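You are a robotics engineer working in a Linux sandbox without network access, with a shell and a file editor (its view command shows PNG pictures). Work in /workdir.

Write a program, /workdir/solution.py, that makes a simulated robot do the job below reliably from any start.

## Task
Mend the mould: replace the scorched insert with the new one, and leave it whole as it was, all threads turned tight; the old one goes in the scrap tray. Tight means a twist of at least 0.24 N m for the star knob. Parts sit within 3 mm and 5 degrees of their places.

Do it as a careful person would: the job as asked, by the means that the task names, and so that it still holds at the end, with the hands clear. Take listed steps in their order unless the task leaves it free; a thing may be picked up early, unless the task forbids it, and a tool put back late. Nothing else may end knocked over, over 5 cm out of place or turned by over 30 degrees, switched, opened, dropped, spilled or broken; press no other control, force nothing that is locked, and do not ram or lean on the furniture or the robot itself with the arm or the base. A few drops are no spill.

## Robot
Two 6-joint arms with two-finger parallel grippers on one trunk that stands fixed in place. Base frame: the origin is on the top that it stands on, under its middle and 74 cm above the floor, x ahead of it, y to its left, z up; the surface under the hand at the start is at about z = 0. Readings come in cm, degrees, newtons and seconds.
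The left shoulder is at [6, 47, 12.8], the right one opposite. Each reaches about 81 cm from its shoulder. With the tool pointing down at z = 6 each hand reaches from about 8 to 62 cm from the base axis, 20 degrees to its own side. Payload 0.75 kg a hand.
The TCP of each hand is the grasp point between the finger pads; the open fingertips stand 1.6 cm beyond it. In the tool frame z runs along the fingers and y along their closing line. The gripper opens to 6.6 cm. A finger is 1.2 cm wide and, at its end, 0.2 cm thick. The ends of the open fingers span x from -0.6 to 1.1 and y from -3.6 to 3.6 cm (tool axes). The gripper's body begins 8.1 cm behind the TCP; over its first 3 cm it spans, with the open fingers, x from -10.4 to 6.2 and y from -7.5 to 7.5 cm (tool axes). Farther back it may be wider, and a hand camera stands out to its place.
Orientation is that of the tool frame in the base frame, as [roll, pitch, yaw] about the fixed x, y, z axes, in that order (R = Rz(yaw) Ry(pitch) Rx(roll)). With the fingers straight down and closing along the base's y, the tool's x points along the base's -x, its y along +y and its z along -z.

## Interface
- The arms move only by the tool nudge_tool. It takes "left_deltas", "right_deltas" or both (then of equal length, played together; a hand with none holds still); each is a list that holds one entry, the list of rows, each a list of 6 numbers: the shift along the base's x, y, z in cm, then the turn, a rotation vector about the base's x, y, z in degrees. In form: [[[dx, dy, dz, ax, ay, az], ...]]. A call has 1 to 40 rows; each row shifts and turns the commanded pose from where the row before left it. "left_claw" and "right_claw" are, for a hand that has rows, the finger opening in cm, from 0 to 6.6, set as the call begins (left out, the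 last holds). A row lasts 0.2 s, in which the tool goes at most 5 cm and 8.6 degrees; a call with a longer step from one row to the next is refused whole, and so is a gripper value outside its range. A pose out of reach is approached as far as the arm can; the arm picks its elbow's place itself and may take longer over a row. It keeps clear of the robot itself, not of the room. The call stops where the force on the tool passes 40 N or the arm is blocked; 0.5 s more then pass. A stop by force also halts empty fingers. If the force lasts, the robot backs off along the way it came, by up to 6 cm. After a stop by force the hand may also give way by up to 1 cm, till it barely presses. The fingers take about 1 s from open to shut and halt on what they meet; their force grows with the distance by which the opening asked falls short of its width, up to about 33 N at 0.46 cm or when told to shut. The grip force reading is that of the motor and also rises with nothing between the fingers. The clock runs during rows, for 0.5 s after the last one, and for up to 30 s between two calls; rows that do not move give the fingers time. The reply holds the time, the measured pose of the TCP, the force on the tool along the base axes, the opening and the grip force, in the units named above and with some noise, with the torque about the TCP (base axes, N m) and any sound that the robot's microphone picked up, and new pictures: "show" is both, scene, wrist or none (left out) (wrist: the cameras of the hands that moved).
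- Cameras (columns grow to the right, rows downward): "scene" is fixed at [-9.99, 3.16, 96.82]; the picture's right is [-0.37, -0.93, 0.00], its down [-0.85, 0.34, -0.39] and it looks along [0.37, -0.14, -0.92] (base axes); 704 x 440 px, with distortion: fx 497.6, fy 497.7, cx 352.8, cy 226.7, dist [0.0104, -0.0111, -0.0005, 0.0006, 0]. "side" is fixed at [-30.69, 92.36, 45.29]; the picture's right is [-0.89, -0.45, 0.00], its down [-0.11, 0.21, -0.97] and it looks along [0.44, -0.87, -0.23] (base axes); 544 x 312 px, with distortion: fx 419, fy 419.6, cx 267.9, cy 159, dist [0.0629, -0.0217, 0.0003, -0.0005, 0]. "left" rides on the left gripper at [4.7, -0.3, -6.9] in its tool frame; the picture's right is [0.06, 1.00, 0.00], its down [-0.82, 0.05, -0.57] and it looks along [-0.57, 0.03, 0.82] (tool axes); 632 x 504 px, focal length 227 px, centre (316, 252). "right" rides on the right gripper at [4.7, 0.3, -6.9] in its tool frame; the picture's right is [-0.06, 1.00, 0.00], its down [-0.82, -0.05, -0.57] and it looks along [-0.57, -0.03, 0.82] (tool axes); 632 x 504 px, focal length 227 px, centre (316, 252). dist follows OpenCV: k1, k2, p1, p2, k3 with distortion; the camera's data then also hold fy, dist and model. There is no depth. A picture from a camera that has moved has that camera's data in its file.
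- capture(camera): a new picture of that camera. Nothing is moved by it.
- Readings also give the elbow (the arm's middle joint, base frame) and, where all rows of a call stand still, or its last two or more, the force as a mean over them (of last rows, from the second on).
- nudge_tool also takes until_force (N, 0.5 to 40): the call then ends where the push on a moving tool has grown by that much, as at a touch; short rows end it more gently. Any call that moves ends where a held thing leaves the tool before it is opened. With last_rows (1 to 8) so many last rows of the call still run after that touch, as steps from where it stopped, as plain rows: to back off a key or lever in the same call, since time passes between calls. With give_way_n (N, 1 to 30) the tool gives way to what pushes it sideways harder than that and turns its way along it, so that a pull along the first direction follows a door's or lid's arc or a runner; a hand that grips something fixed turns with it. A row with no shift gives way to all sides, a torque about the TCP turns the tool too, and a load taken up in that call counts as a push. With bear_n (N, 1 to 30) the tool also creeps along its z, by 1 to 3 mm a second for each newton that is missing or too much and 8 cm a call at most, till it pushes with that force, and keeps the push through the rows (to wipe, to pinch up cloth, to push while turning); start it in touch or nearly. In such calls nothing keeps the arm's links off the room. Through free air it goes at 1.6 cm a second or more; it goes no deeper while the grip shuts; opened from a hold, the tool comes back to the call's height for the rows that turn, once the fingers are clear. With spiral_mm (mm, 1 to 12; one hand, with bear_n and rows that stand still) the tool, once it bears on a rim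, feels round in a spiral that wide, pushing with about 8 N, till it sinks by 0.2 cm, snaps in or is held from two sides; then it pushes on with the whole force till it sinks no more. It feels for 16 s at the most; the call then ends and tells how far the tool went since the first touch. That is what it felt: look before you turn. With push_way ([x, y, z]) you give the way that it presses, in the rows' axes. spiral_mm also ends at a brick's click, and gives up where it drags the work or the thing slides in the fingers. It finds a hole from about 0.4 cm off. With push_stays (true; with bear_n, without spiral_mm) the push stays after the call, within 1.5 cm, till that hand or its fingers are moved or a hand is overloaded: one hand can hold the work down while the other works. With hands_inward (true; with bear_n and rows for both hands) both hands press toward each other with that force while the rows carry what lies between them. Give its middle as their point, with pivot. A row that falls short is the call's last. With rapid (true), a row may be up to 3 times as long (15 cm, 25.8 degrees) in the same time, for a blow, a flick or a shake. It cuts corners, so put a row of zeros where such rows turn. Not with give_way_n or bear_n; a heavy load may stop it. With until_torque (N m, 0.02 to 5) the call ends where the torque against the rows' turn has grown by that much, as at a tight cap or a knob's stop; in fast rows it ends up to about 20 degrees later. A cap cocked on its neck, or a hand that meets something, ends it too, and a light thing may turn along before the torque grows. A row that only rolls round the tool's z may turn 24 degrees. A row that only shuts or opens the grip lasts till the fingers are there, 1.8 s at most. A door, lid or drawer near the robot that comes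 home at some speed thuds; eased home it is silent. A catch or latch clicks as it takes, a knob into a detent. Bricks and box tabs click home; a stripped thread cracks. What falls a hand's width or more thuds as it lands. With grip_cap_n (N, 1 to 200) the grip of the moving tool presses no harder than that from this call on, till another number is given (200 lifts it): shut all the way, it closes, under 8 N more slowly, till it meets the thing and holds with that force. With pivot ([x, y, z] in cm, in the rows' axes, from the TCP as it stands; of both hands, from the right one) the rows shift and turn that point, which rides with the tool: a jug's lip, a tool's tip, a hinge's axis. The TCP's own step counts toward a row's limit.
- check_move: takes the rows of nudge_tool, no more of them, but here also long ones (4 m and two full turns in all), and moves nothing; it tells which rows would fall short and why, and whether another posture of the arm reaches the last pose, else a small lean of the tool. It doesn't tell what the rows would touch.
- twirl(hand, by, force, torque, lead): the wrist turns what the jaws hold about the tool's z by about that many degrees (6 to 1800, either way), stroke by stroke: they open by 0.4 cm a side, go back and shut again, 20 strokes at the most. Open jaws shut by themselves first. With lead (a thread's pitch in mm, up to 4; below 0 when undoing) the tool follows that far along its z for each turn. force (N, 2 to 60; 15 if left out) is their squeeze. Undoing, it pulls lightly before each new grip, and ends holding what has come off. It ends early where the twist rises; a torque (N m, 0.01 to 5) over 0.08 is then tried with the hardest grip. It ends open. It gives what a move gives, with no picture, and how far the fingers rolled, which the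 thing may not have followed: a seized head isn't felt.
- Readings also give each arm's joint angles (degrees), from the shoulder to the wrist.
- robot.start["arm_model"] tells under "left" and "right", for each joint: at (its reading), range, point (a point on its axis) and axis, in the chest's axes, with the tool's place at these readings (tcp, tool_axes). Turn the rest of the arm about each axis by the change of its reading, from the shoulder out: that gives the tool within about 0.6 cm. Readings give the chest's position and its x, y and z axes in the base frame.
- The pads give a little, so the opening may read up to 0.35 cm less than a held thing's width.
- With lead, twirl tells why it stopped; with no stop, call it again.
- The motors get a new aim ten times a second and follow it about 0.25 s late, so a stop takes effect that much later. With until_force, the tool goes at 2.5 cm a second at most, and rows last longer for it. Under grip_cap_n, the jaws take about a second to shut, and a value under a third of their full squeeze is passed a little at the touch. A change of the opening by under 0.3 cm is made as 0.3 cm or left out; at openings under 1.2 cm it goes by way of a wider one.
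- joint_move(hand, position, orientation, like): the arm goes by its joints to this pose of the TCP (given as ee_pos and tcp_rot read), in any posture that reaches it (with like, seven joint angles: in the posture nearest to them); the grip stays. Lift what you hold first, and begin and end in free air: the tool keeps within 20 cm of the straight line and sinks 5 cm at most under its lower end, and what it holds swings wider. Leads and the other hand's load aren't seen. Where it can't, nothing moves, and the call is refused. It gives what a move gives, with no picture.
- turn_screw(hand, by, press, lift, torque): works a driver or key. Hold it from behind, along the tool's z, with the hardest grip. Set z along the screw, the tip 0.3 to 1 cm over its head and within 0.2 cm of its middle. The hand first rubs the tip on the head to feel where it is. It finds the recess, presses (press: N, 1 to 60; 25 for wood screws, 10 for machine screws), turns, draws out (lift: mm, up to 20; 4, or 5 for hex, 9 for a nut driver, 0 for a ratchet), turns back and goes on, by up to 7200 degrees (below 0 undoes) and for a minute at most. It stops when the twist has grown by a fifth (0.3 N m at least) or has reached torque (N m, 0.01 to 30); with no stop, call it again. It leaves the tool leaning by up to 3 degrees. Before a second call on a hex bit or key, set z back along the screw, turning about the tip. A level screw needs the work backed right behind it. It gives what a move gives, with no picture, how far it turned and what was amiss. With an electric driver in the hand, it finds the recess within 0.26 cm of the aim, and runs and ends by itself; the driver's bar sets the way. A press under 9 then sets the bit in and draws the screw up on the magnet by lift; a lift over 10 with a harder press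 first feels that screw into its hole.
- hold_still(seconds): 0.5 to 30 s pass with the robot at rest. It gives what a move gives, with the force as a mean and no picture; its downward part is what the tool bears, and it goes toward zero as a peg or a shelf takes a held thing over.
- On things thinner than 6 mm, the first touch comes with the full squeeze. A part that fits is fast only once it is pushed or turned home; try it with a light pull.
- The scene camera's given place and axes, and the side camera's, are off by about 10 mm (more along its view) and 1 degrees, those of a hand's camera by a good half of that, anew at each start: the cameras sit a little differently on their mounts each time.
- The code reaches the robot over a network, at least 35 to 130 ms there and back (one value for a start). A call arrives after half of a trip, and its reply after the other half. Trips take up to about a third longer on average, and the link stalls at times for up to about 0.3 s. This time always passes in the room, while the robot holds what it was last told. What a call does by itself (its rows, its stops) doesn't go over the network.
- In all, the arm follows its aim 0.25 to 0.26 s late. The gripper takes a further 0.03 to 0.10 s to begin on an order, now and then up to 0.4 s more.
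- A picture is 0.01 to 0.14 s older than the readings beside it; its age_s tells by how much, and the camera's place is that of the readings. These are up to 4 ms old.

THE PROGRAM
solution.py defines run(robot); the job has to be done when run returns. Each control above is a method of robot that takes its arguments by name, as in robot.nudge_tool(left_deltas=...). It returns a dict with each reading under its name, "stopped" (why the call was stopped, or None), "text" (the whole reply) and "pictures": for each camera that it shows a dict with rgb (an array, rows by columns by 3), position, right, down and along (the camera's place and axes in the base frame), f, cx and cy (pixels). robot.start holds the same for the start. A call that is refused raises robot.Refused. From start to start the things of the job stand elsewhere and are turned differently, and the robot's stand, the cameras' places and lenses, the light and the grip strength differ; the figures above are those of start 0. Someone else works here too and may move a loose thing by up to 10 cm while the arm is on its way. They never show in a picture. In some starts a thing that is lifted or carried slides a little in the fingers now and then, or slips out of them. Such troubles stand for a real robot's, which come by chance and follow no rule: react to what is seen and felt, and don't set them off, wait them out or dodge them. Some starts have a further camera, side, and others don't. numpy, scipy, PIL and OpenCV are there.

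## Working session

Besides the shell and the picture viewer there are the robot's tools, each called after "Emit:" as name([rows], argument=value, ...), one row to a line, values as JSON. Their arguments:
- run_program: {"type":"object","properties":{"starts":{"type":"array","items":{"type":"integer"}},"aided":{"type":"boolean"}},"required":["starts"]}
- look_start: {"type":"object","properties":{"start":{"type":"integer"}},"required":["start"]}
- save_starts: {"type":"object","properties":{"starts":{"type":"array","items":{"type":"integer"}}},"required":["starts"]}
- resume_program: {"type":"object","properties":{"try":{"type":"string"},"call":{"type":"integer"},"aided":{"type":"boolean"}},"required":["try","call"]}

Start 0 reads:
time: 0.0
left_ee_pos: [35.23, 4.07, 22.37]
left_tcp_rot: [179.4, -0.4, -180.0]
left_contact_force: [-0.5, 0.0, 0.0]
left_moment: [0.0, -0.01, 0.0]
left_gripper_width: 6.6
left_grip_force: 0.1
left_joint angles: [55.7, 41.3, 0.0, 27.4, 0.0, 112.1, 55.7]
left_elbow: [19.69, 26.89, 31.41]
right_ee_pos: [39.63, -42.31, 29.09]
right_tcp_rot: [-179.8, -0.6, -179.9]
right_contact_force: [-0.2, 0.3, 0.5]
right_moment: [0.0, -0.02, -0.02]
right_gripper_width: 6.6
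right_grip_force: 0.1
right_joint angles: [8.0, -2.2, 0.0, 80.5, -0.1, 102.4, 7.8]
right_elbow: [10.79, -46.29, 43.0]
chest position: [0.01, 0.02, 12.79]
chest axes: [[1.0, 0.0, 0.0], [0.0, 1.0, 0.0], [0.0, 0.0, 1.0]]
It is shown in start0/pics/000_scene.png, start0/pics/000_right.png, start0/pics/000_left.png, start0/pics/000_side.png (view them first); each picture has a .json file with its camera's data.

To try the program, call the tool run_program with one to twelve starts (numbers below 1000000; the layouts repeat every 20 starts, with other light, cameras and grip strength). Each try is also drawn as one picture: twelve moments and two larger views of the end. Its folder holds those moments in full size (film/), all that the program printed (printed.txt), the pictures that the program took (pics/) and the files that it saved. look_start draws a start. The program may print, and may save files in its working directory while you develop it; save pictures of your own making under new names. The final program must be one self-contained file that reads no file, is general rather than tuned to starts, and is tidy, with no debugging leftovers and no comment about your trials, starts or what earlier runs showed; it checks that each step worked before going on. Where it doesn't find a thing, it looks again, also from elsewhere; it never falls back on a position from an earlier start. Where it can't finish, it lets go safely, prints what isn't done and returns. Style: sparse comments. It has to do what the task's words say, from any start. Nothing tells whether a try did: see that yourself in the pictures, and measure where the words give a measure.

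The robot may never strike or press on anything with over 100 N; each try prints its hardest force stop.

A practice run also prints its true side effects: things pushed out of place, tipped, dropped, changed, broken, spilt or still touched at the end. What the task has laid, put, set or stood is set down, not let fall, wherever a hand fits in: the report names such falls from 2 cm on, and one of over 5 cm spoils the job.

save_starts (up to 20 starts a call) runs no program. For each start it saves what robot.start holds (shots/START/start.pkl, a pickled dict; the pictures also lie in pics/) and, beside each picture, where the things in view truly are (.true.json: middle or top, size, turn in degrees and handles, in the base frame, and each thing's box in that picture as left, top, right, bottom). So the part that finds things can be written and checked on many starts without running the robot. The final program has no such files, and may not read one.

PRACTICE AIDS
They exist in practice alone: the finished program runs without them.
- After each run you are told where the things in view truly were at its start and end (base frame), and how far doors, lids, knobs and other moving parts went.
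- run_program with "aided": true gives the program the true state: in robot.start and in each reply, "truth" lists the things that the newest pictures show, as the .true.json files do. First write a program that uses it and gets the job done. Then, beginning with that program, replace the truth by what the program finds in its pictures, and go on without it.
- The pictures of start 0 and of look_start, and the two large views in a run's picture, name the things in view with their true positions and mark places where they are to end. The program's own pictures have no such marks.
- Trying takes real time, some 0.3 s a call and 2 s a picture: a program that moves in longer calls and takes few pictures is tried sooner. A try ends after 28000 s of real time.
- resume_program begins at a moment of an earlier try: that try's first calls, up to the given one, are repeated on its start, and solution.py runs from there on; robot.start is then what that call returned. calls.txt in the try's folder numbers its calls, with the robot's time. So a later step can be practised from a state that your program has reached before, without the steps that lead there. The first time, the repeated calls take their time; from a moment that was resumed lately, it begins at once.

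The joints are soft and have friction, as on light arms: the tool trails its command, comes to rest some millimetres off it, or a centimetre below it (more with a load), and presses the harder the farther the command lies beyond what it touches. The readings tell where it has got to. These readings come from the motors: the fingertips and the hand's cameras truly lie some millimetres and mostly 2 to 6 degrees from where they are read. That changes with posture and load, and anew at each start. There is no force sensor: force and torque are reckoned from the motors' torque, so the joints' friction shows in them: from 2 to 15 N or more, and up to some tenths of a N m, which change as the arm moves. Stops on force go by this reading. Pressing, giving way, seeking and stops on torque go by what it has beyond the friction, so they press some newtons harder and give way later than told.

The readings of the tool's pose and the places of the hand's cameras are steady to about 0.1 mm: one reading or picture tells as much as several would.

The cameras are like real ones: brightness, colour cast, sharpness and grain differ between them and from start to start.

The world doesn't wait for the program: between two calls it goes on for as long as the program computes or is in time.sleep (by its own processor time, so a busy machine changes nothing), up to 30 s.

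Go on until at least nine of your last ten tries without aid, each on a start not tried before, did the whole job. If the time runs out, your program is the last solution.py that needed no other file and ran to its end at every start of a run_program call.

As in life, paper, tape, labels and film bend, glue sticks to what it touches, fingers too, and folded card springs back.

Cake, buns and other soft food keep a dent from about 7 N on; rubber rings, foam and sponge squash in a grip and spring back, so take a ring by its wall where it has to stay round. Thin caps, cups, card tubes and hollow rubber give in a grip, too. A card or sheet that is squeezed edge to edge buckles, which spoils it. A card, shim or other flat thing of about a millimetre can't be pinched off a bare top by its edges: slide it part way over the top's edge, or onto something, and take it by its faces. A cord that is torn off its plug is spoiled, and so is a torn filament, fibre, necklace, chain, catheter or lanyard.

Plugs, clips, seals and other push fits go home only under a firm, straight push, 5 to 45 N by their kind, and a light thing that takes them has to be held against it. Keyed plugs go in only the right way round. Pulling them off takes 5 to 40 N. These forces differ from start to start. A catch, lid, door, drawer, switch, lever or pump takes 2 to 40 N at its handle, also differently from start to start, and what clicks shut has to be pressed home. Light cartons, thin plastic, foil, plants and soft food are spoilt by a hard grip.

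```bash
cd /workdir; ls -laR . | head -50; for f in start0/pics/*.json; do echo $f; cat $f; echo; done; nproc; free -g; python3 -c "import cv2, numpy, scipy; print(cv2.__version__, numpy.__version__, scipy.__version__)"
```

```text
.:
total 16
drwxr-xr-x  4 agent agent 4096 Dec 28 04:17 .
drwxr-xr-x 22 root  root  4096 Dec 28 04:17 ..
drwxr-xr-x  2 agent agent 4096 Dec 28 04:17 pics
drwxr-xr-x  3 agent agent 4096 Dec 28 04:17 start0

./pics:
total 8
drwxr-xr-x 2 agent agent 4096 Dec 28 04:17 .
drwxr-xr-x 4 agent agent 4096 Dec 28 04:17 ..

./start0:
total 12
drwxr-xr-x 3 agent agent 4096 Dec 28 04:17 .
drwxr-xr-x 4 agent agent 4096 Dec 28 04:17 ..
drwxr-xr-x 2 agent agent 4096 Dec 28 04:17 pics

./start0/pics:
total 1504
drwxr-xr-x 2 agent agent   4096 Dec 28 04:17 .
drwxr-xr-x 3 agent agent   4096 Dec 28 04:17 ..
-rw-r--r-- 1 agent agent    192 Jan  1  1970 000_left.json
-rw-r--r-- 1 agent agent 379886 Jan  1  1970 000_left.png
-rw-r--r-- 1 agent agent    195 Jan  1  1970 000_right.json
-rw-r--r-- 1 agent agent 469257 Jan  1  1970 000_right.png
-rw-r--r-- 1 agent agent    273 Jan  1  1970 000_scene.json
-rw-r--r-- 1 agent agent 420494 Jan  1  1970 000_scene.png
-rw-r--r-- 1 agent agent    273 Jan  1  1970 000_side.json
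-rw-r--r-- 1 agent agent 241642 Jan  1  1970 000_side.png
start0/pics/000_left.json
{"position": [30.55, 3.69, 29.3], "right": [-0.0585, 0.9982, 0.0116], "down": [0.8204, 0.0415, 0.5704], "along": [0.5688, 0.043, -0.8213], "f": 227.1, "cx": 316.0, "cy": 252.0, "age_s": 0.115}
start0/pics/000_right.json
{"position": [35.0, -42.0, 36.01], "right": [0.0592, 0.9983, -0.0037], "down": [0.8226, -0.0467, 0.5667], "along": [0.5655, -0.0366, -0.8239], "f": 227.1, "cx": 316.0, "cy": 252.0, "age_s": 0.13}
start0/pics/000_scene.json
{"position": [-9.99, 3.16, 96.82], "right": [-0.3679, -0.9299, 0.0], "down": [-0.855, 0.3383, -0.3932], "along": [0.3656, -0.1447, -0.9194], "f": 497.6, "cx": 352.8, "cy": 226.7, "fy": 497.7, "dist": [0.0104, -0.0111, -0.0005, 0.0006, 0], "model": "radial", "age_s": 0.115}
start0/pics/000_side.json
{"position": [-30.69, 92.36, 45.29], "right": [-0.893, -0.45, 0.0], "down": [-0.1051, 0.2085, -0.9724], "along": [0.4376, -0.8683, -0.2335], "f": 419.0, "cx": 267.9, "cy": 159.0, "fy": 419.6, "dist": [0.0629, -0.0217, 0.0003, -0.0005, 0], "model": "radial", "age_s": 0.125}
2
               total        used        free      shared  buff/cache   available
Mem:               3           0           3           0           0           3
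Swap:              0           0           0
4.12.0 2.3.5 1.16.1
```

View /workdir/start0/pics/000_scene.png

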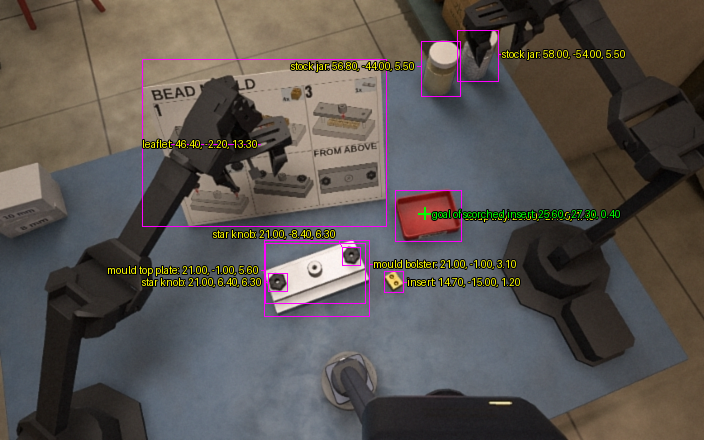

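View /workdir/start0/pics/000_right.png

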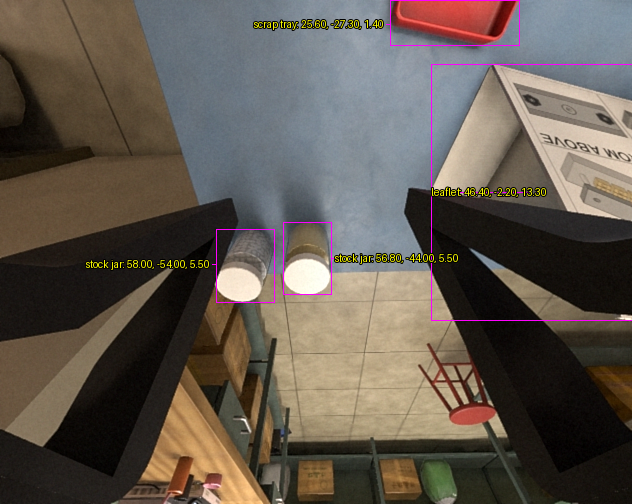

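View /workdir/start0/pics/000_left.png

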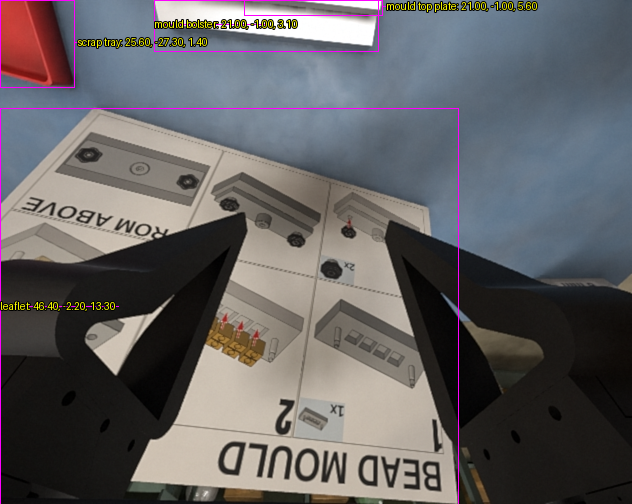

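View /workdir/start0/pics/000_side.png

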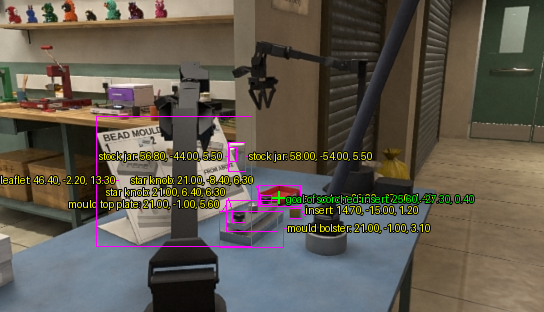

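Emit:
save_starts(starts=[0,1,2,3,4,5,6,7,8,9,10,11,12,13,14,15,16,17,18,19])

```text
shots/0: start.pkl, pics/000_scene.true.json, pics/000_right.true.json, pics/000_left.true.json, pics/000_side.true.json
shots/1: start.pkl, pics/000_scene.true.json, pics/000_right.true.json, pics/000_left.true.json, pics/000_side.true.json
shots/2: start.pkl, pics/000_scene.true.json, pics/000_right.true.json, pics/000_left.true.json, pics/000_side.true.json
shots/3: start.pkl, pics/000_scene.true.json, pics/000_right.true.json, pics/000_left.true.json, pics/000_side.true.json
shots/4: start.pkl, pics/000_scene.true.json, pics/000_right.true.json, pics/000_left.true.json, pics/000_side.true.json
shots/5: start.pkl, pics/000_scene.true.json, pics/000_right.true.json, pics/000_left.true.json, pics/000_side.true.json
shots/6: start.pkl, pics/000_scene.true.json, pics/000_right.true.json, pics/000_left.true.json, pics/000_side.true.json
shots/7: start.pkl, pics/000_scene.true.json, pics/000_right.true.json, pics/000_left.true.json, pics/000_side.true.json
shots/8: start.pkl, pics/000_scene.true.json, pics/000_right.true.json, pics/000_left.true.json, pics/000_side.true.json
shots/9: start.pkl, pics/000_scene.true.json, pics/000_right.true.json, pics/000_left.true.json, pics/000_side.true.json
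shots/10: start.pkl, pics/000_scene.true.json, pics/000_right.true.json, pics/000_left.true.json, pics/000_side.true.json
shots/11: start.pkl, pics/000_scene.true.json, pics/000_right.true.json, pics/000_left.true.json, pics/000_side.true.json
shots/12: start.pkl, pics/000_scene.true.json, pics/000_right.true.json, pics/000_left.true.json, pics/000_side.true.json
shots/13: start.pkl, pics/000_scene.true.json, pics/000_right.true.json, pics/000_left.true.json, pics/000_side.true.json
shots/14: start.pkl, pics/000_scene.true.json, pics/000_right.true.json, pics/000_left.true.json, pics/000_side.true.json
shots/15: start.pkl, pics/000_scene.true.json, pics/000_right.true.json, pics/000_left.true.json, pics/000_side.true.json
shots/16: start.pkl, pics/000_scene.true.json, pics/000_right.true.json, pics/000_left.true.json, pics/000_side.true.json
shots/17: start.pkl, pics/000_scene.true.json, pics/000_right.true.json, pics/000_left.true.json, pics/000_side.true.json
shots/18: start.pkl, pics/000_scene.true.json, pics/000_right.true.json, pics/000_left.true.json, pics/000_side.true.json
shots/19: start.pkl, pics/000_scene.true.json, pics/000_right.true.json, pics/000_left.true.json, pics/000_side.true.json
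```

```bash
cd /workdir; ls shots/0 shots/0/pics; cat shots/0/pics/000_scene.true.json; echo; python3 -c "
import pickle
s=pickle.load(open('shots/0/start.pkl','rb'))
for k,v in s.items():
    if k=='pictures':
        for c,p in v.items(): print(c,{a:(b if a!='rgb' else b.shape) for a,b in p.items()})
    else: print(k,':',v)
"
```

```text
shots/0:
pics
start.pkl

shots/0/pics:
000_left.json
000_left.png
000_left.true.json
000_right.json
000_right.png
000_right.true.json
000_scene.json
000_scene.png
000_scene.true.json
000_side.json
000_side.png
000_side.true.json
{"time_s": 0.0, "things": [{"name": "insert", "centre": [14.7, -15.0, 1.2], "size": [2.2, 3.0, 2.4], "yaw": 101.0, "tilt": 0, "foot_top_z": [0.0, 2.4], "box": [384, 271, 403, 292]}, {"name": "mould top plate", "centre": [21.0, -1.0, 5.6], "size": [18.4, 5.6, 3.6], "yaw": -90.0, "tilt": 0, "foot_top_z": [3.8, 7.5], "box": [265, 243, 365, 303]}, {"name": "star knob", "centre": [21.0, 6.4, 6.3], "size": [3.3, 3.3, 2.3], "yaw": -90.0, "tilt": 0, "foot_top_z": [5.2, 7.5], "box": [268, 273, 287, 291]}, {"name": "star knob", "centre": [21.0, -8.4, 6.3], "size": [3.3, 3.3, 2.3], "yaw": -90.0, "tilt": 0, "foot_top_z": [5.2, 7.5], "box": [342, 247, 360, 265]}, {"name": "scrap tray", "top": [25.6, -27.3, 0.4], "size": [10.6, 7.6], "yaw": -100.0}, {"name": "leaflet", "centre": [46.4, -2.2, 13.3], "size": [42.0, 19.3, 26.5], "yaw": -102.0, "tilt": 0, "foot_top_z": [0.0, 26.5], "box": [142, 59, 386, 226]}, {"name": "mould bolster", "centre": [21.0, -1.0, 3.1], "size": [19.0, 9.0, 6.1], "yaw": -90.0, "tilt": 0, "foot_top_z": [0.0, 6.1], "box": [264, 240, 369, 316]}, {"name": "stock jar", "centre": [56.8, -44.0, 5.5], "size": [7.2, 7.2, 11.0], "yaw": 130.0, "tilt": 0, "foot_top_z": [0.0, 11.0], "box": [421, 41, 460, 96]}, {"name":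 "stock jar", "centre": [58.0, -54.0, 5.5], "size": [7.2, 7.2, 11.0], "yaw": 90.0, "tilt": 0, "foot_top_z": [0.0, 11.0], "box": [457, 30, 498, 81]}, {"name": "scrap tray", "centre": [25.6, -27.3, 1.4], "size": [12.0, 9.0, 2.8], "yaw": -100.0, "tilt": 0, "foot_top_z": [0.0, 2.8], "box": [395, 190, 461, 241]}]}
stopped : None
text : time: 0.0
left_ee_pos: [35.23, 4.07, 22.37]
left_tcp_rot: [179.4, -0.4, -180.0]
left_contact_force: [-0.5, 0.0, 0.0]
left_moment: [0.0, -0.01, 0.0]
left_gripper_width: 6.6
left_grip_force: 0.1
left_joint angles: [55.7, 41.3, 0.0, 27.4, 0.0, 112.1, 55.7]
left_elbow: [19.69, 26.89, 31.41]
right_ee_pos: [39.63, -42.31, 29.09]
right_tcp_rot: [-179.8, -0.6, -179.9]
right_contact_force: [-0.2, 0.3, 0.5]
right_moment: [0.0, -0.02, -0.02]
right_gripper_width: 6.6
right_grip_force: 0.1
right_joint angles: [8.0, -2.2, 0.0, 80.5, -0.1, 102.4, 7.8]
right_elbow: [10.79, -46.29, 43.0]
chest position: [0.01, 0.02, 12.79]
chest axes: [[1.0, 0.0, 0.0], [0.0, 1.0, 0.0], [0.0, 0.0, 1.0]]
time : 0.0
left_ee_pos : [35.23, 4.07, 22.37]
left_tcp_rot : [179.4, -0.4, -180.0]
left_contact_force : [-0.5, 0.0, 0.0]
left_moment : [0.0, -0.01, 0.0]
left_gripper_width : 6.6
left_grip_force : 0.1
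left_joint angles : [55.7, 41.3, 0.0, 27.4, 0.0, 112.1, 55.7]
left_elbow : [19.69, 26.89, 31.41]
right_ee_pos : [39.63, -42.31, 29.09]
right_tcp_rot : [-179.8, -0.6, -179.9]
right_contact_force : [-0.2, 0.3, 0.5]
right_moment : [0.0, -0.02, -0.02]
right_gripper_width : 6.6
right_grip_force : 0.1
right_joint angles : [8.0, -2.2, 0.0, 80.5, -0.1, 102.4, 7.8]
right_elbow : [10.79, -46.29, 43.0]
chest position : [0.01, 0.02, 12.79]
chest axes : [[1.0, 0.0, 0.0], [0.0, 1.0, 0.0], [0.0, 0.0, 1.0]]
scene {'position': array([-9.99,  3.16, 96.82]), 'right': array([-0.3679, -0.9299,  0.    ]), 'down': array([-0.855 ,  0.3383, -0.3932]), 'along': array([ 0.3656, -0.1447, -0.9194]), 'f': 497.6, 'cx': 352.8, 'cy': 226.7, 'fy': 497.7, 'dist': array([ 0.0104, -0.0111, -0.0005,  0.0006,  0.    ]), 'model': 'radial', 'age_s': 0.115, 'rgb': (440, 704, 3)}
right {'position': array([ 35.  , -42.  ,  36.01]), 'right': array([ 0.0592,  0.9983, -0.0037]), 'down': array([ 0.8226, -0.0467,  0.5667]), 'along': array([ 0.5655, -0.0366, -0.8239]), 'f': 227.1, 'cx': 316.0, 'cy': 252.0, 'age_s': 0.13, 'rgb': (504, 632, 3)}
left {'position': array([30.55,  3.69, 29.3 ]), 'right': array([-0.0585,  0.9982,  0.0116]), 'down': array([0.8204, 0.0415, 0.5704]), 'along': array([ 0.5688,  0.043 , -0.8213]), 'f': 227.1, 'cx': 316.0, 'cy': 252.0, 'age_s': 0.115, 'rgb': (504, 632, 3)}
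side {'position': array([-30.69,  92.36,  45.29]), 'right': array([-0.893, -0.45 ,  0.   ]), 'down': array([-0.1051,  0.2085, -0.9724]), 'along': array([ 0.4376, -0.8683, -0.2335]), 'f': 419.0, 'cx': 267.9, 'cy': 159.0, 'fy': 419.6, 'dist': array([ 0.0629, -0.0217,  0.0003, -0.0005,  0.    ]), 'model': 'radial', 'age_s': 0.125, 'rgb': (312, 544, 3)}
arm_model : {'left': {'at': [55.73, 41.27, 0.01, 27.36, 0.02, 112.14, 55.67], 'range': [[-175.0, 175.0], [-104.0, 70.0], [0.0, 0.0], [2.0, 178.0], [-175.0, 175.0], [-105.0, 126.0], [-175.0, 175.0]], 'point': [[6.0, 47.0, -4.8], [6.0, 47.0, 0.0], [6.0, 47.0, 0.0], [19.66, 26.95, 18.62], [30.15, 11.55, 25.91], [35.39, 3.86, 29.55], [35.31, 3.97, 19.08]], 'axis': [[0.0, 0.0, -1.0], [0.8264, 0.563, 0.0], [0.0, 0.0, 0.0], [0.8264, 0.563, 0.0], [-0.5244, 0.7696, -0.3643], [0.8265, 0.5629, -0.0003], [0.0079, -0.011, 0.9999]], 'slides': [False, False, False, False, False, False, False], 'tcp': [35.24, 4.08, 9.58], 'tool_axes': [[-1.0, 0.0004, 0.0071], [0.0005, 0.9999, 0.011], [-0.0071, 0.011, -0.9999]]}, 'right': {'at': [7.98, -2.16, 0.0, 80.52, -0.1, 102.36, 7.84], 'range': [[-175.0, 175.0], [-104.0, 70.0], [0.0, 0.0], [2.0, 178.0], [-175.0, 175.0], [-105.0, 126.0], [-175.0, 175.0]], 'point': [[6.0, -47.0, -4.8], [6.0, -47.0, 0.0], [6.0, -47.0, 0.0], [10.77, -46.33, 30.21], [30.17, -43.61, 34.25], [39.87, -42.25, 36.26], [39.74, -42.29, 25.79]], 'axis': [[0.0, 0.0, 1.0], [-0.1389, 0.9903, 0.0], [0.0, 0.0, 0.0], [-0.1389, 0.9903, 0.0], [0.9699, 0.136, 0.2019], [-0.1385, 0.9904, -0.0016], [-0.0121, -0.0033, -0.9999]], 'slides': [False, False, False, False, False, False, False], 'tcp': [39.63, -42.32, 16.29], 'tool_axes': [[-0.9999, -0.0013, 0.0113], [-0.0013, 1.0, -0.0033], [-0.0113, -0.0033, -0.9999]]}}
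```

```bash
cd /workdir; python3 -c "
import json
for i in range(20):
    t=json.load(open(f'shots/{i}/pics/000_scene.true.json'))
    print(i, t if i==-1 else '')
    th = t if isinstance(t,list) else t.get('things',t)
    for o in th: print('   ',{k:v for k,v in o.items() if k not in ('box',)})
" | head -150
```

```text
0 
    {'name': 'insert', 'centre': [14.7, -15.0, 1.2], 'size': [2.2, 3.0, 2.4], 'yaw': 101.0, 'tilt': 0, 'foot_top_z': [0.0, 2.4]}
    {'name': 'mould top plate', 'centre': [21.0, -1.0, 5.6], 'size': [18.4, 5.6, 3.6], 'yaw': -90.0, 'tilt': 0, 'foot_top_z': [3.8, 7.5]}
    {'name': 'star knob', 'centre': [21.0, 6.4, 6.3], 'size': [3.3, 3.3, 2.3], 'yaw': -90.0, 'tilt': 0, 'foot_top_z': [5.2, 7.5]}
    {'name': 'star knob', 'centre': [21.0, -8.4, 6.3], 'size': [3.3, 3.3, 2.3], 'yaw': -90.0, 'tilt': 0, 'foot_top_z': [5.2, 7.5]}
    {'name': 'scrap tray', 'top': [25.6, -27.3, 0.4], 'size': [10.6, 7.6], 'yaw': -100.0}
    {'name': 'leaflet', 'centre': [46.4, -2.2, 13.3], 'size': [42.0, 19.3, 26.5], 'yaw': -102.0, 'tilt': 0, 'foot_top_z': [0.0, 26.5]}
    {'name': 'mould bolster', 'centre': [21.0, -1.0, 3.1], 'size': [19.0, 9.0, 6.1], 'yaw': -90.0, 'tilt': 0, 'foot_top_z': [0.0, 6.1]}
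    {'name': 'stock jar', 'centre': [56.8, -44.0, 5.5], 'size': [7.2, 7.2, 11.0], 'yaw': 130.0, 'tilt': 0, 'foot_top_z': [0.0, 11.0]}
    {'name': 'stock jar', 'centre': [58.0, -54.0, 5.5], 'size': [7.2, 7.2, 11.0], 'yaw': 90.0, 'tilt': 0, 'foot_top_z': [0.0, 11.0]}
    {'name': 'scrap tray', 'centre': [25.6, -27.3, 1.4], 'size': [12.0, 9.0, 2.8], 'yaw': -100.0, 'tilt': 0, 'foot_top_z': [0.0, 2.8]}
1 
    {'name': 'insert', 'centre': [19.8, -20.0, 1.2], 'size': [2.2, 3.0, 2.4], 'yaw': 106.0, 'tilt': 0, 'foot_top_z': [0.0, 2.4]}
    {'name': 'mould top plate', 'centre': [21.0, -6.0, 5.6], 'size': [18.4, 5.6, 3.6], 'yaw': -90.0, 'tilt': 0, 'foot_top_z': [3.8, 7.5]}
    {'name': 'star knob', 'centre': [21.0, 1.4, 6.3], 'size': [3.3, 3.3, 2.3], 'yaw': -90.0, 'tilt': 0, 'foot_top_z': [5.2, 7.5]}
    {'name': 'star knob', 'centre': [21.0, -13.4, 6.3], 'size': [3.3, 3.3, 2.3], 'yaw': -90.0, 'tilt': 0, 'foot_top_z': [5.2, 7.5]}
    {'name': 'scrap tray', 'top': [25.5, -34.6, 0.4], 'size': [10.6, 7.6], 'yaw': 9.0}
    {'name': 'stock box', 'centre': [56.5, 44.6, 7.5], 'size': [12.0, 8.5, 5.0], 'yaw': -92.0, 'tilt': 0, 'foot_top_z': [5.0, 10.0]}
    {'name': 'stock box', 'centre': [56.5, 45.0, 2.5], 'size': [12.0, 8.5, 5.0], 'yaw': -85.0, 'tilt': 0, 'foot_top_z': [0.0, 5.0]}
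    {'name': 'scrap tray', 'centre': [25.5, -34.6, 1.4], 'size': [12.0, 9.0, 2.8], 'yaw': 9.0, 'tilt': 0, 'foot_top_z': [0.0, 2.8]}
    {'name': 'stock jar', 'centre': [56.8, -49.0, 5.5], 'size': [7.2, 7.2, 11.0], 'yaw': 130.0, 'tilt': 0, 'foot_top_z': [0.0, 11.0]}
    {'name': 'stock jar', 'centre': [58.0, -59.0, 5.5], 'size': [7.2, 7.2, 11.0], 'yaw': 90.0, 'tilt': 0, 'foot_top_z': [0.0, 11.0]}
2 
    {'name': 'insert', 'centre': [8.1, 5.8, 1.2], 'size': [2.2, 3.0, 2.4], 'yaw': -127.0, 'tilt': 0, 'foot_top_z': [0.0, 2.4]}
    {'name': 'mould top plate', 'centre': [26.0, 4.0, 5.6], 'size': [18.4, 5.6, 3.6], 'yaw': -90.0, 'tilt': 0, 'foot_top_z': [3.8, 7.5]}
    {'name': 'star knob', 'centre': [26.0, 11.4, 6.3], 'size': [3.3, 3.3, 2.3], 'yaw': -90.0, 'tilt': 0, 'foot_top_z': [5.2, 7.5]}
    {'name': 'star knob', 'centre': [26.0, -3.4, 6.3], 'size': [3.3, 3.3, 2.3], 'yaw': -90.0, 'tilt': 0, 'foot_top_z': [5.2, 7.5]}
    {'name': 'scrap tray', 'top': [26.9, -15.0, 0.4], 'size': [10.6, 7.6], 'yaw': -71.0}
    {'name': 'leaflet', 'centre': [49.1, 9.4, 13.3], 'size': [42.0, 19.3, 26.5], 'yaw': -96.0, 'tilt': 0, 'foot_top_z': [0.0, 26.5]}
    {'name': 'scrap tray', 'centre': [26.9, -15.0, 1.4], 'size': [12.0, 9.0, 2.8], 'yaw': -71.0, 'tilt': 0, 'foot_top_z': [0.0, 2.8]}
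    {'name': 'mould bolster', 'centre': [26.0, 4.0, 3.1], 'size': [19.0, 9.0, 6.1], 'yaw': -90.0, 'tilt': 0, 'foot_top_z': [0.0, 6.1]}
    {'name': 'stock jar', 'centre': [61.8, -39.0, 5.5], 'size': [7.2, 7.2, 11.0], 'yaw': 130.0, 'tilt': 0, 'foot_top_z': [0.0, 11.0]}
3 
    {'name': 'insert', 'centre': [21.0, 20.0, 1.2], 'size': [2.2, 3.0, 2.4], 'yaw': -179.0, 'tilt': 0, 'foot_top_z': [0.0, 2.4]}
    {'name': 'mould top plate', 'centre': [16.0, 4.0, 5.6], 'size': [18.4, 5.6, 3.6], 'yaw': -90.0, 'tilt': 0, 'foot_top_z': [3.8, 7.5]}
    {'name': 'star knob', 'centre': [16.0, 11.4, 6.3], 'size': [3.3, 3.3, 2.3], 'yaw': -90.0, 'tilt': 0, 'foot_top_z': [5.2, 7.5]}
    {'name': 'star knob', 'centre': [16.0, -3.4, 6.3], 'size': [3.3, 3.3, 2.3], 'yaw': -90.0, 'tilt': 0, 'foot_top_z': [5.2, 7.5]}
    {'name': 'scrap tray', 'top': [10.6, -19.9, 0.4], 'size': [10.6, 7.6], 'yaw': -84.0}
    {'name': 'leaflet', 'centre': [37.7, 14.4, 13.3], 'size': [42.0, 19.3, 26.5], 'yaw': -94.0, 'tilt': 0, 'foot_top_z': [0.0, 26.5]}
    {'name': 'mould bolster', 'centre': [16.0, 4.0, 3.1], 'size': [19.0, 9.0, 6.1], 'yaw': -90.0, 'tilt': 0, 'foot_top_z': [0.0, 6.1]}
    {'name': 'scrap tray', 'centre': [10.6, -19.9, 1.4], 'size': [12.0, 9.0, 2.8], 'yaw': -84.0, 'tilt': 0, 'foot_top_z': [0.0, 2.8]}
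    {'name': 'stock jar', 'centre': [51.8, -39.0, 5.5], 'size': [7.2, 7.2, 11.0], 'yaw': 130.0, 'tilt': 0, 'foot_top_z': [0.0, 11.0]}
4 
    {'name': 'insert', 'centre': [9.0, -25.2, 1.2], 'size': [2.2, 3.0, 2.4], 'yaw': 131.0, 'tilt': 0, 'foot_top_z': [0.0, 2.4]}
    {'name': 'mould top plate', 'centre': [16.0, 4.0, 5.6], 'size': [18.4, 5.6, 3.6], 'yaw': -90.0, 'tilt': 0, 'foot_top_z': [3.8, 7.5]}
    {'name': 'star knob', 'centre': [16.0, 11.4, 6.3], 'size': [3.3, 3.3, 2.3], 'yaw': -90.0, 'tilt': 0, 'foot_top_z': [5.2, 7.5]}
    {'name': 'star knob', 'centre': [16.0, -3.4, 6.3], 'size': [3.3, 3.3, 2.3], 'yaw': -90.0, 'tilt': 0, 'foot_top_z': [5.2, 7.5]}
    {'name': 'scrap tray', 'top': [22.5, -15.6, 0.4], 'size': [10.6, 7.6], 'yaw': -147.0}
    {'name': 'leaflet', 'centre': [47.6, 2.4, 13.3], 'size': [42.0, 19.3, 26.5], 'yaw': -89.0, 'tilt': 0, 'foot_top_z': [0.0, 26.5]}
    {'name': 'mould bolster', 'centre': [16.0, 4.0, 3.1], 'size': [19.0, 9.0, 6.1], 'yaw': -90.0, 'tilt': 0, 'foot_top_z': [0.0, 6.1]}
    {'name': 'stock jar', 'centre': [51.8, -39.0, 5.5], 'size': [7.2, 7.2, 11.0], 'yaw': 130.0, 'tilt': 0, 'foot_top_z': [0.0, 11.0]}
    {'name': 'scrap tray', 'centre': [22.5, -15.6, 1.4], 'size': [12.0, 9.0, 2.8], 'yaw': -147.0, 'tilt': 0, 'foot_top_z': [0.0, 2.8]}
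    {'name': 'stock jar', 'centre': [53.0, -49.0, 5.5], 'size': [7.2, 7.2, 11.0], 'yaw': 90.0, 'tilt': 0, 'foot_top_z': [0.0, 11.0]}
5 
    {'name': 'insert', 'centre': [31.0, -1.8, 2.6], 'size': [2.2, 3.0, 2.4], 'yaw': -90.0, 'tilt': 0, 'foot_top_z': [1.4, 3.8]}
    {'name': 'insert', 'centre': [31.0, -4.6, 2.6], 'size': [2.2, 3.0, 2.4], 'yaw': -90.0, 'tilt': 0, 'foot_top_z': [1.4, 3.8]}
    {'name': 'insert', 'centre': [18.2, -10.9, 1.2], 'size': [2.2, 3.0, 2.4], 'yaw': -13.0, 'tilt': 0, 'foot_top_z': [0.0, 2.4]}
    {'name': 'insert', 'centre': [31.0, -10.2, 2.6], 'size': [2.2, 3.0, 2.4], 'yaw': -90.0, 'tilt': 0, 'foot_top_z': [1.4, 3.8]}
    {'name': 'mould top plate', 'centre': [31.0, -6.0, 5.6], 'size': [18.4, 5.6, 3.6], 'yaw': -90.0, 'tilt': 0, 'foot_top_z': [3.8, 7.5]}
    {'name': 'star knob', 'centre': [31.0, 1.4, 6.3], 'size': [3.3, 3.3, 2.3], 'yaw': -90.0, 'tilt': 0, 'foot_top_z': [5.2, 7.5]}
    {'name': 'star knob', 'centre': [31.0, -13.4, 6.3], 'size': [3.3, 3.3, 2.3], 'yaw': -90.0, 'tilt': 0, 'foot_top_z': [5.2, 7.5]}
    {'name': 'scorched insert', 'centre': [31.0, -7.4, 2.6], 'size': [2.2, 3.0, 2.4], 'yaw': -90.0, 'tilt': 0, 'foot_top_z': [1.4, 3.8]}
    {'name': 'scrap tray', 'top': [26.3, -24.5, 0.4], 'size': [10.6, 7.6], 'yaw': -61.0}
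    {'name': 'mould bolster', 'centre': [31.0, -6.0, 3.1], 'size': [19.0, 9.0, 6.1], 'yaw': -90.0, 'tilt': 0, 'foot_top_z': [0.0, 6.1]}
    {'name': 'scrap tray', 'centre': [26.3, -24.5, 1.4], 'size': [12.0, 9.0, 2.8], 'yaw': -61.0, 'tilt': 0, 'foot_top_z': [0.0, 2.8]}
    {'name': 'leaflet', 'centre': [61.2, -2.3, 13.3], 'size': [42.0, 19.3, 26.5], 'yaw': -84.0, 'tilt': 0, 'foot_top_z': [0.0, 26.5]}
    {'name': 'stock jar', 'centre': [66.8, -49.0, 5.5], 'size': [7.2, 7.2, 11.0], 'yaw': 130.0, 'tilt': 0, 'foot_top_z': [0.0, 11.0]}
6 
    {'name': 'insert', 'centre': [14.7, 5.6, 1.2], 'size': [2.2, 3.0, 2.4], 'yaw': 55.0, 'tilt': 0, 'foot_top_z': [0.0, 2.4]}
    {'name': 'mould top plate', 'centre': [26.0, 4.0, 5.6], 'size': [18.4, 5.6, 3.6], 'yaw': -90.0, 'tilt': 0, 'foot_top_z': [3.8, 7.5]}
    {'name': 'star knob', 'centre': [26.0, 11.4, 6.3], 'size': [3.3, 3.3, 2.3], 'yaw': -90.0, 'tilt': 0, 'foot_top_z': [5.2, 7.5]}
    {'name': 'star knob', 'centre': [26.0, -3.4, 6.3], 'size': [3.3, 3.3, 2.3], 'yaw': -90.0, 'tilt': 0, 'foot_top_z': [5.2, 7.5]}
    {'name': 'scrap tray', 'top': [28.5, -15.7, 0.4], 'size': [10.6, 7.6], 'yaw': -56.0}
    {'name': 'scrap tray', 'centre': [28.5, -15.7, 1.4], 'size': [12.0, 9.0, 2.8], 'yaw': -56.0, 'tilt': 0, 'foot_top_z': [0.0, 2.8]}
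    {'name': 'mould bolster', 'centre': [26.0, 4.0, 3.1], 'size': [19.0, 9.0, 6.1], 'yaw': -90.0, 'tilt': 0, 'foot_top_z': [0.0, 6.1]}
    {'name': 'leaflet', 'centre': [50.8, -2.3, 13.3], 'size': [42.0, 19.3, 26.5], 'yaw': -89.0, 'tilt': 0, 'foot_top_z': [0.0, 26.5]}
7 
    {'name': 'insert', 'centre': [15.7, -5.0, 1.2], 'size': [2.2, 3.0, 2.4], 'yaw': -132.0, 'tilt': 0, 'foot_top_z': [0.0, 2.4]}
    {'name': 'mould top plate', 'centre': [26.0, -1.0, 5.6], 'size': [18.4, 5.6, 3.6], 'yaw': -90.0, 'tilt': 0, 'foot_top_z': [3.8, 7.5]}
    {'name': 'star knob', 'centre': [26.0, 6.4, 6.3], 'size': [3.3, 3.3, 2.3], 'yaw': -90.0, 'tilt': 0, 'foot_top_z': [5.2, 7.5]}
    {'name': 'star knob', 'centre': [26.0, -8.4, 6.3], 'size': [3.3, 3.3, 2.3], 'yaw': -90.0, 'tilt': 0, 'foot_top_z': [5.2, 7.5]}
    {'name': 'scrap tray', 'top': [17.2, -26.5, 0.4], 'size': [10.6, 7.6], 'yaw': -173.0}
    {'name': 'mould bolster', 'centre': [26.0, -1.0, 3.1], 'size': [19.0, 9.0, 6.1], 'yaw': -90.0, 'tilt': 0, 'foot_top_z': [0.0, 6.1]}
    {'name': 'leaflet', 'centre': [47.1, -13.2, 13.3], 'size': [42.0, 19.3, 26.5], 'yaw': -90.0, 'tilt': 0, 'foot_top_z': [0.0, 26.5]}
    {'name': 'scrap tray', 'centre': [17.2, -26.5, 1.4], 'size': [12.0, 9.0, 2.8], 'yaw': -173.0, 'tilt': 0, 'foot_top_z': [0.0, 2.8]}
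8 
    {'name': 'insert', 'centre': [20.3, -20.6, 1.2], 'size': [2.2, 3.0, 2.4], 'yaw': 114.0, 'tilt': 0, 'foot_top_z': [0.0, 2.4]}
    {'name': 'mould top plate', 'centre': [31.0, -1.0, 5.6], 'size': [18.4, 5.6, 3.6], 'yaw': -90.0, 'tilt': 0, 'foot_top_z': [3.8, 7.5]}
    {'name': 'star knob', 'centre': [31.0, 6.4, 6.3], 'size': [3.3, 3.3, 2.3], 'yaw': -90.0, 'tilt': 0, 'foot_top_z': [5.2, 7.5]}
    {'name': 'star knob', 'centre': [31.0, -8.4, 6.3], 'size': [3.3, 3.3, 2.3], 'yaw': -90.0, 'tilt': 0, 'foot_top_z': [5.2, 7.5]}
    {'name': 'scrap tray', 'top': [36.0, -27.7, 0.4], 'size': [10.6, 7.6], 'yaw': 85.0}
    {'name': 'mould bolster', 'centre': [31.0, -1.0, 3.1], 'size': [19.0, 9.0, 6.1], 'yaw': -90.0, 'tilt': 0, 'foot_top_z': [0.0, 6.1]}
    {'name': 'scrap tray', 'centre': [36.0, -27.7, 1.4], 'size': [12.0, 9.0, 2.8], 'yaw': 85.0, 'tilt': 0, 'foot_top_z': [0.0, 2.8]}
    {'name': 'leaflet', 'centre': [58.7, 0.4, 13.3], 'size': [42.0, 19.3, 26.5], 'yaw': -93.0, 'tilt': 0, 'foot_top_z': [0.0, 26.5]}
    {'name': 'stock jar', 'centre': [66.8, -44.0, 5.5], 'size': [7.2, 7.2, 11.0], 'yaw': 130.0, 'tilt': 0, 'foot_top_z': [0.0, 11.0]}
    {'name': 'stock jar', 'centre': [68.0, -54.0, 5.5], 'size': [7.2, 7.2, 11.0], 'yaw': 90.0, 'tilt': 0, 'foot_top_z': [0.0, 11.0]}
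9 
    {'name': 'insert', 'centre': [11.1, -10.3, 1.2], 'size': [2.2, 3.0, 2.4], 'yaw': 147.0, 'tilt': 0, 'foot_top_z': [0.0, 2.4]}
    {'name': 'mould top plate', 'centre': [21.0, -1.0, 5.6], 'size': [18.4, 5.6, 3.6], 'yaw': -90.0, 'tilt': 0, 'foot_top_z': [3.8, 7.5]}
    {'name': 'star knob', 'centre': [21.0, 6.4, 6.3], 'size': [3.3, 3.3, 2.3], 'yaw': -90.0, 'tilt': 0, 'foot_top_z': [5.2, 7.5]}
    {'name': 'star knob', 'centre': [21.0, -8.4, 6.3], 'size': [3.3, 3.3, 2.3], 'yaw': -90.0, 'tilt': 0, 'foot_top_z': [5.2, 7.5]}
    {'name': 'scrap tray', 'top': [7.0, -21.2, 0.4], 'size': [10.6, 7.6], 'yaw': 16.0}
    {'name': 'mould bolster', 'centre': [21.0, -1.0, 3.1], 'size': [19.0, 9.0, 6.1], 'yaw': -90.0, 'tilt': 0, 'foot_top_z': [0.0, 6.1]}
    {'name': 'leaflet', 'centre': [48.0, -12.9, 13.3], 'size': [42.0, 19.3, 26.5], 'yaw': -87.0, 'tilt': 0, 'foot_top_z': [0.0, 26.5]}
    {'name': 'scrap tray', 'centre': [7.0, -21.2, 1.4], 'size': [12.0, 9.0, 2.8], 'yaw': 16.0, 'tilt': 0, 'foot_top_z': [0.0, 2.8]}
    {'name': 'stock jar', 'centre': [56.8, -44.0, 5.5], 'size': [7.2, 7.2, 11.0], 'yaw': 130.0, 'tilt': 0, 'foot_top_z': [0.0, 11.0]}
10 
    {'name': 'insert', 'centre': [26.0, 8.2, 2.6], 'size': [2.2, 3.0, 2.4], 'yaw': -90.0, 'tilt': 0, 'foot_top_z': [1.4, 3.8]}
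    {'name': 'insert', 'centre': [26.0, 5.4, 2.6], 'size': [2.2, 3.0, 2.4], 'yaw': -90.0, 'tilt': 0, 'foot_top_z': [1.4, 3.8]}
    {'name': 'insert', 'centre': [12.7, -4.1, 1.2], 'size': [2.2, 3.0, 2.4], 'yaw': 80.0, 'tilt': 0, 'foot_top_z': [0.0, 2.4]}
    {'name': 'insert', 'centre': [26.0, -0.2, 2.6], 'size': [2.2, 3.0, 2.4], 'yaw': -90.0, 'tilt': 0, 'foot_top_z': [1.4, 3.8]}
    {'name': 'mould top plate', 'centre': [26.0, 4.0, 5.6], 'size': [18.4, 5.6, 3.6], 'yaw': -90.0, 'tilt': 0, 'foot_top_z': [3.8, 7.5]}
    {'name': 'star knob', 'centre': [26.0, 11.4, 6.3], 'size': [3.3, 3.3, 2.3], 'yaw': -90.0, 'tilt': 0, 'foot_top_z': [5.2, 7.5]}
    {'name': 'star knob', 'centre': [26.0, -3.4, 6.3], 'size': [3.3, 3.3, 2.3], 'yaw': -90.0, 'tilt': 0, 'foot_top_z': [5.2, 7.5]}
    {'name': 'scorched insert', 'centre': [26.0, 2.6, 2.6], 'size': [2.2, 3.0, 2.4], 'yaw': -90.0, 'tilt': 0, 'foot_top_z': [1.4, 3.8]}
    {'name': 'scrap tray', 'top': [26.4, -24.4, 0.4], 'size': [10.6, 7.6], 'yaw': -166.0}
    {'name': 'scrap tray', 'centre': [26.4, -24.4, 1.4], 'size': [12.0, 9.0, 2.8], 'yaw': -166.0, 'tilt': 0, 'foot_top_z': [0.0, 2.8]}
    {'name': 'mould bolster', 'centre': [26.0, 4.0, 3.1], 'size': [19.0, 9.0, 6.1], 'yaw': -90.0, 'tilt': 0, 'foot_top_z': [0.0, 6.1]}
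    {'name': 'leaflet', 'centre': [55.2, -5.1, 13.3], 'size': [42.0, 19.3, 26.5], 'yaw': -86.0, 'tilt': 0, 'foot_top_z': [0.0, 26.5]}
    {'name': 'stock jar', 'centre': [61.8, -39.0, 5.5], 'size': [7.2, 7.2, 11.0], 'yaw': 130.0, 'tilt': 0, 'foot_top_z': [0.0, 11.0]}
11 
    {'name': 'insert', 'centre': [13.6, 5.6, 1.2], 'size': [2.2, 3.0, 2.4], 'yaw': -156.0, 'tilt': 0, 'foot_top_z': [0.0, 2.4]}
    {'name': 'mould top plate', 'centre': [26.0, 4.0, 5.6], 'size': [18.4, 5.6, 3.6], 'yaw': -90.0, 'tilt': 0, 'foot_top_z': [3.8, 7.5]}
    {'name': 'star knob', 'centre': [26.0, 11.4, 6.3], 'size': [3.3, 3.3, 2.3], 'yaw': -90.0, 'tilt': 0, 'foot_top_z': [5.2, 7.5]}
    {'name': 'star knob', 'centre': [26.0, -3.4, 6.3], 'size': [3.3, 3.3, 2.3], 'yaw': -90.0, 'tilt': 0, 'foot_top_z': [5.2, 7.5]}
    {'name': 'scrap tray', 'top': [26.6, -27.4, 0.4], 'size': [10.6, 7.6], 'yaw': 78.0}
    {'name': 'mould bolster', 'centre': [26.0, 4.0, 3.1], 'size': [19.0, 9.0, 6.1], 'yaw': -90.0, 'tilt': 0, 'foot_top_z': [0.0, 6.1]}
    {'name': 'leaflet', 'centre': [52.5, -7.3, 13.3], 'size': [42.0, 19.3, 26.5], 'yaw': -103.0, 'tilt': 0, 'foot_top_z': [0.0, 26.5]}
    {'name': 'scrap tray', 'centre': [26.6, -27.4, 1.4], 'size': [12.0, 9.0, 2.8], 'yaw': 78.0, 'tilt': 0, 'foot_top_z': [0.0, 2.8]}
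    {'name': 'stock jar', 'centre': [61.8, -39.0, 5.5], 'size': [7.2, 7.2, 11.0], 'yaw': 130.0, 'tilt': 0, 'foot_top_z': [0.0, 11.0]}
12 
    {'name': 'insert', 'centre': [16.2, -2.3, 1.2], 'size': [2.2, 3.0, 2.4], 'yaw': -114.0, 'tilt': 0, 'foot_top_z': [0.0, 2.4]}
    {'name': 'mould top plate', 'centre': [26.0, 4.0, 5.6], 'size': [18.4, 5.6, 3.6], 'yaw': -90.0, 'tilt': 0, 'foot_top_z': [3.8, 7.5]}
    {'name': 'star knob', 'centre': [26.0, 11.4, 6.3], 'size': [3.3, 3.3, 2.3], 'yaw': -90.0, 'tilt': 0, 'foot_top_z': [5.2, 7.5]}
    {'name': 'star knob', 'centre': [26.0, -3.4, 6.3], 'size': [3.3, 3.3, 2.3], 'yaw': -90.0, 'tilt': 0, 'foot_top_z': [5.2, 7.5]}
    {'name': 'scrap tray', 'top': [25.2, -17.7, 0.4], 'size': [10.6, 7.6], 'yaw': -77.0}
    {'name': 'leaflet', 'centre': [49.4, 9.2, 13.3], 'size': [42.0, 19.3, 26.5], 'yaw': -82.0, 'tilt': 0, 'foot_top_z': [0.0, 26.5]}
    {'name': 'mould bolster', 'centre': [26.0, 4.0, 3.1], 'size': [19.0, 9.0, 6.1], 'yaw': -90.0, 'tilt': 0, 'foot_top_z': [0.0, 6.1]}
    {'name': 'scrap tray', 'centre': [25.2, -17.7, 1.4], 'size': [12.0, 9.0, 2.8], 'yaw': -77.0, 'tilt': 0, 'foot_top_z': [0.0, 2.8]}
    {'name': 'stock jar', 'centre': [61.8, -39.0, 5.5], 'size': [7.2, 7.2, 11.0], 'yaw': 130.0, 'tilt': 0, 'foot_top_z': [0.0, 11.0]}
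13 
    {'name': 'insert', 'centre': [31.0, 3.2, 2.6], 'size': [2.2, 3.0, 2.4], 'yaw': -90.0, 'tilt': 0, 'foot_top_z': [1.4, 3.8]}
    {'name': 'insert', 'centre': [31.0, 0.4, 2.6], 'size': [2.2, 3.0, 2.4], 'yaw': -90.0, 'tilt': 0, 'foot_top_z': [1.4, 3.8]}
    {'name': 'insert', 'centre': [39.0, -9.6, 1.2], 'size': [2.2, 3.0, 2.4], 'yaw': -77.0, 'tilt': 0, 'foot_top_z': [0.0, 2.4]}
    {'name': 'insert', 'centre': [31.0, -5.2, 2.6], 'size': [2.2, 3.0, 2.4], 'yaw': -90.0, 'tilt': 0, 'foot_top_z': [1.4, 3.8]}
    {'name': 'mould top plate', 'centre': [31.0, -1.0, 5.6], 'size': [18.4, 5.6, 3.6], 'yaw': -90.0, 'tilt': 0, 'foot_top_z': [3.8, 7.5]}
    {'name': 'star knob', 'centre': [31.0, 6.4, 6.3], 'size': [3.3, 3.3, 2.3], 'yaw': -90.0, 'tilt': 0, 'foot_top_z': [5.2, 7.5]}
    {'name': 'star knob', 'centre': [31.0, -8.4, 6.3], 'size': [3.3, 3.3, 2.3], 'yaw': -90.0, 'tilt': 0, 'foot_top_z': [5.2, 7.5]}
    {'name': 'scorched insert', 'centre': [31.0, -2.4, 2.6], 'size': [2.2, 3.0, 2.4], 'yaw': -90.0, 'tilt': 0, 'foot_top_z': [1.4, 3.8]}
    {'name': 'scrap tray', 'top': [28.5, -21.6, 0.4], 'size': [10.6, 7.6], 'yaw': -86.0}Exception ignored on flushing sys.stdout:
BrokenPipeError: [Errno 32] Broken pipe
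```

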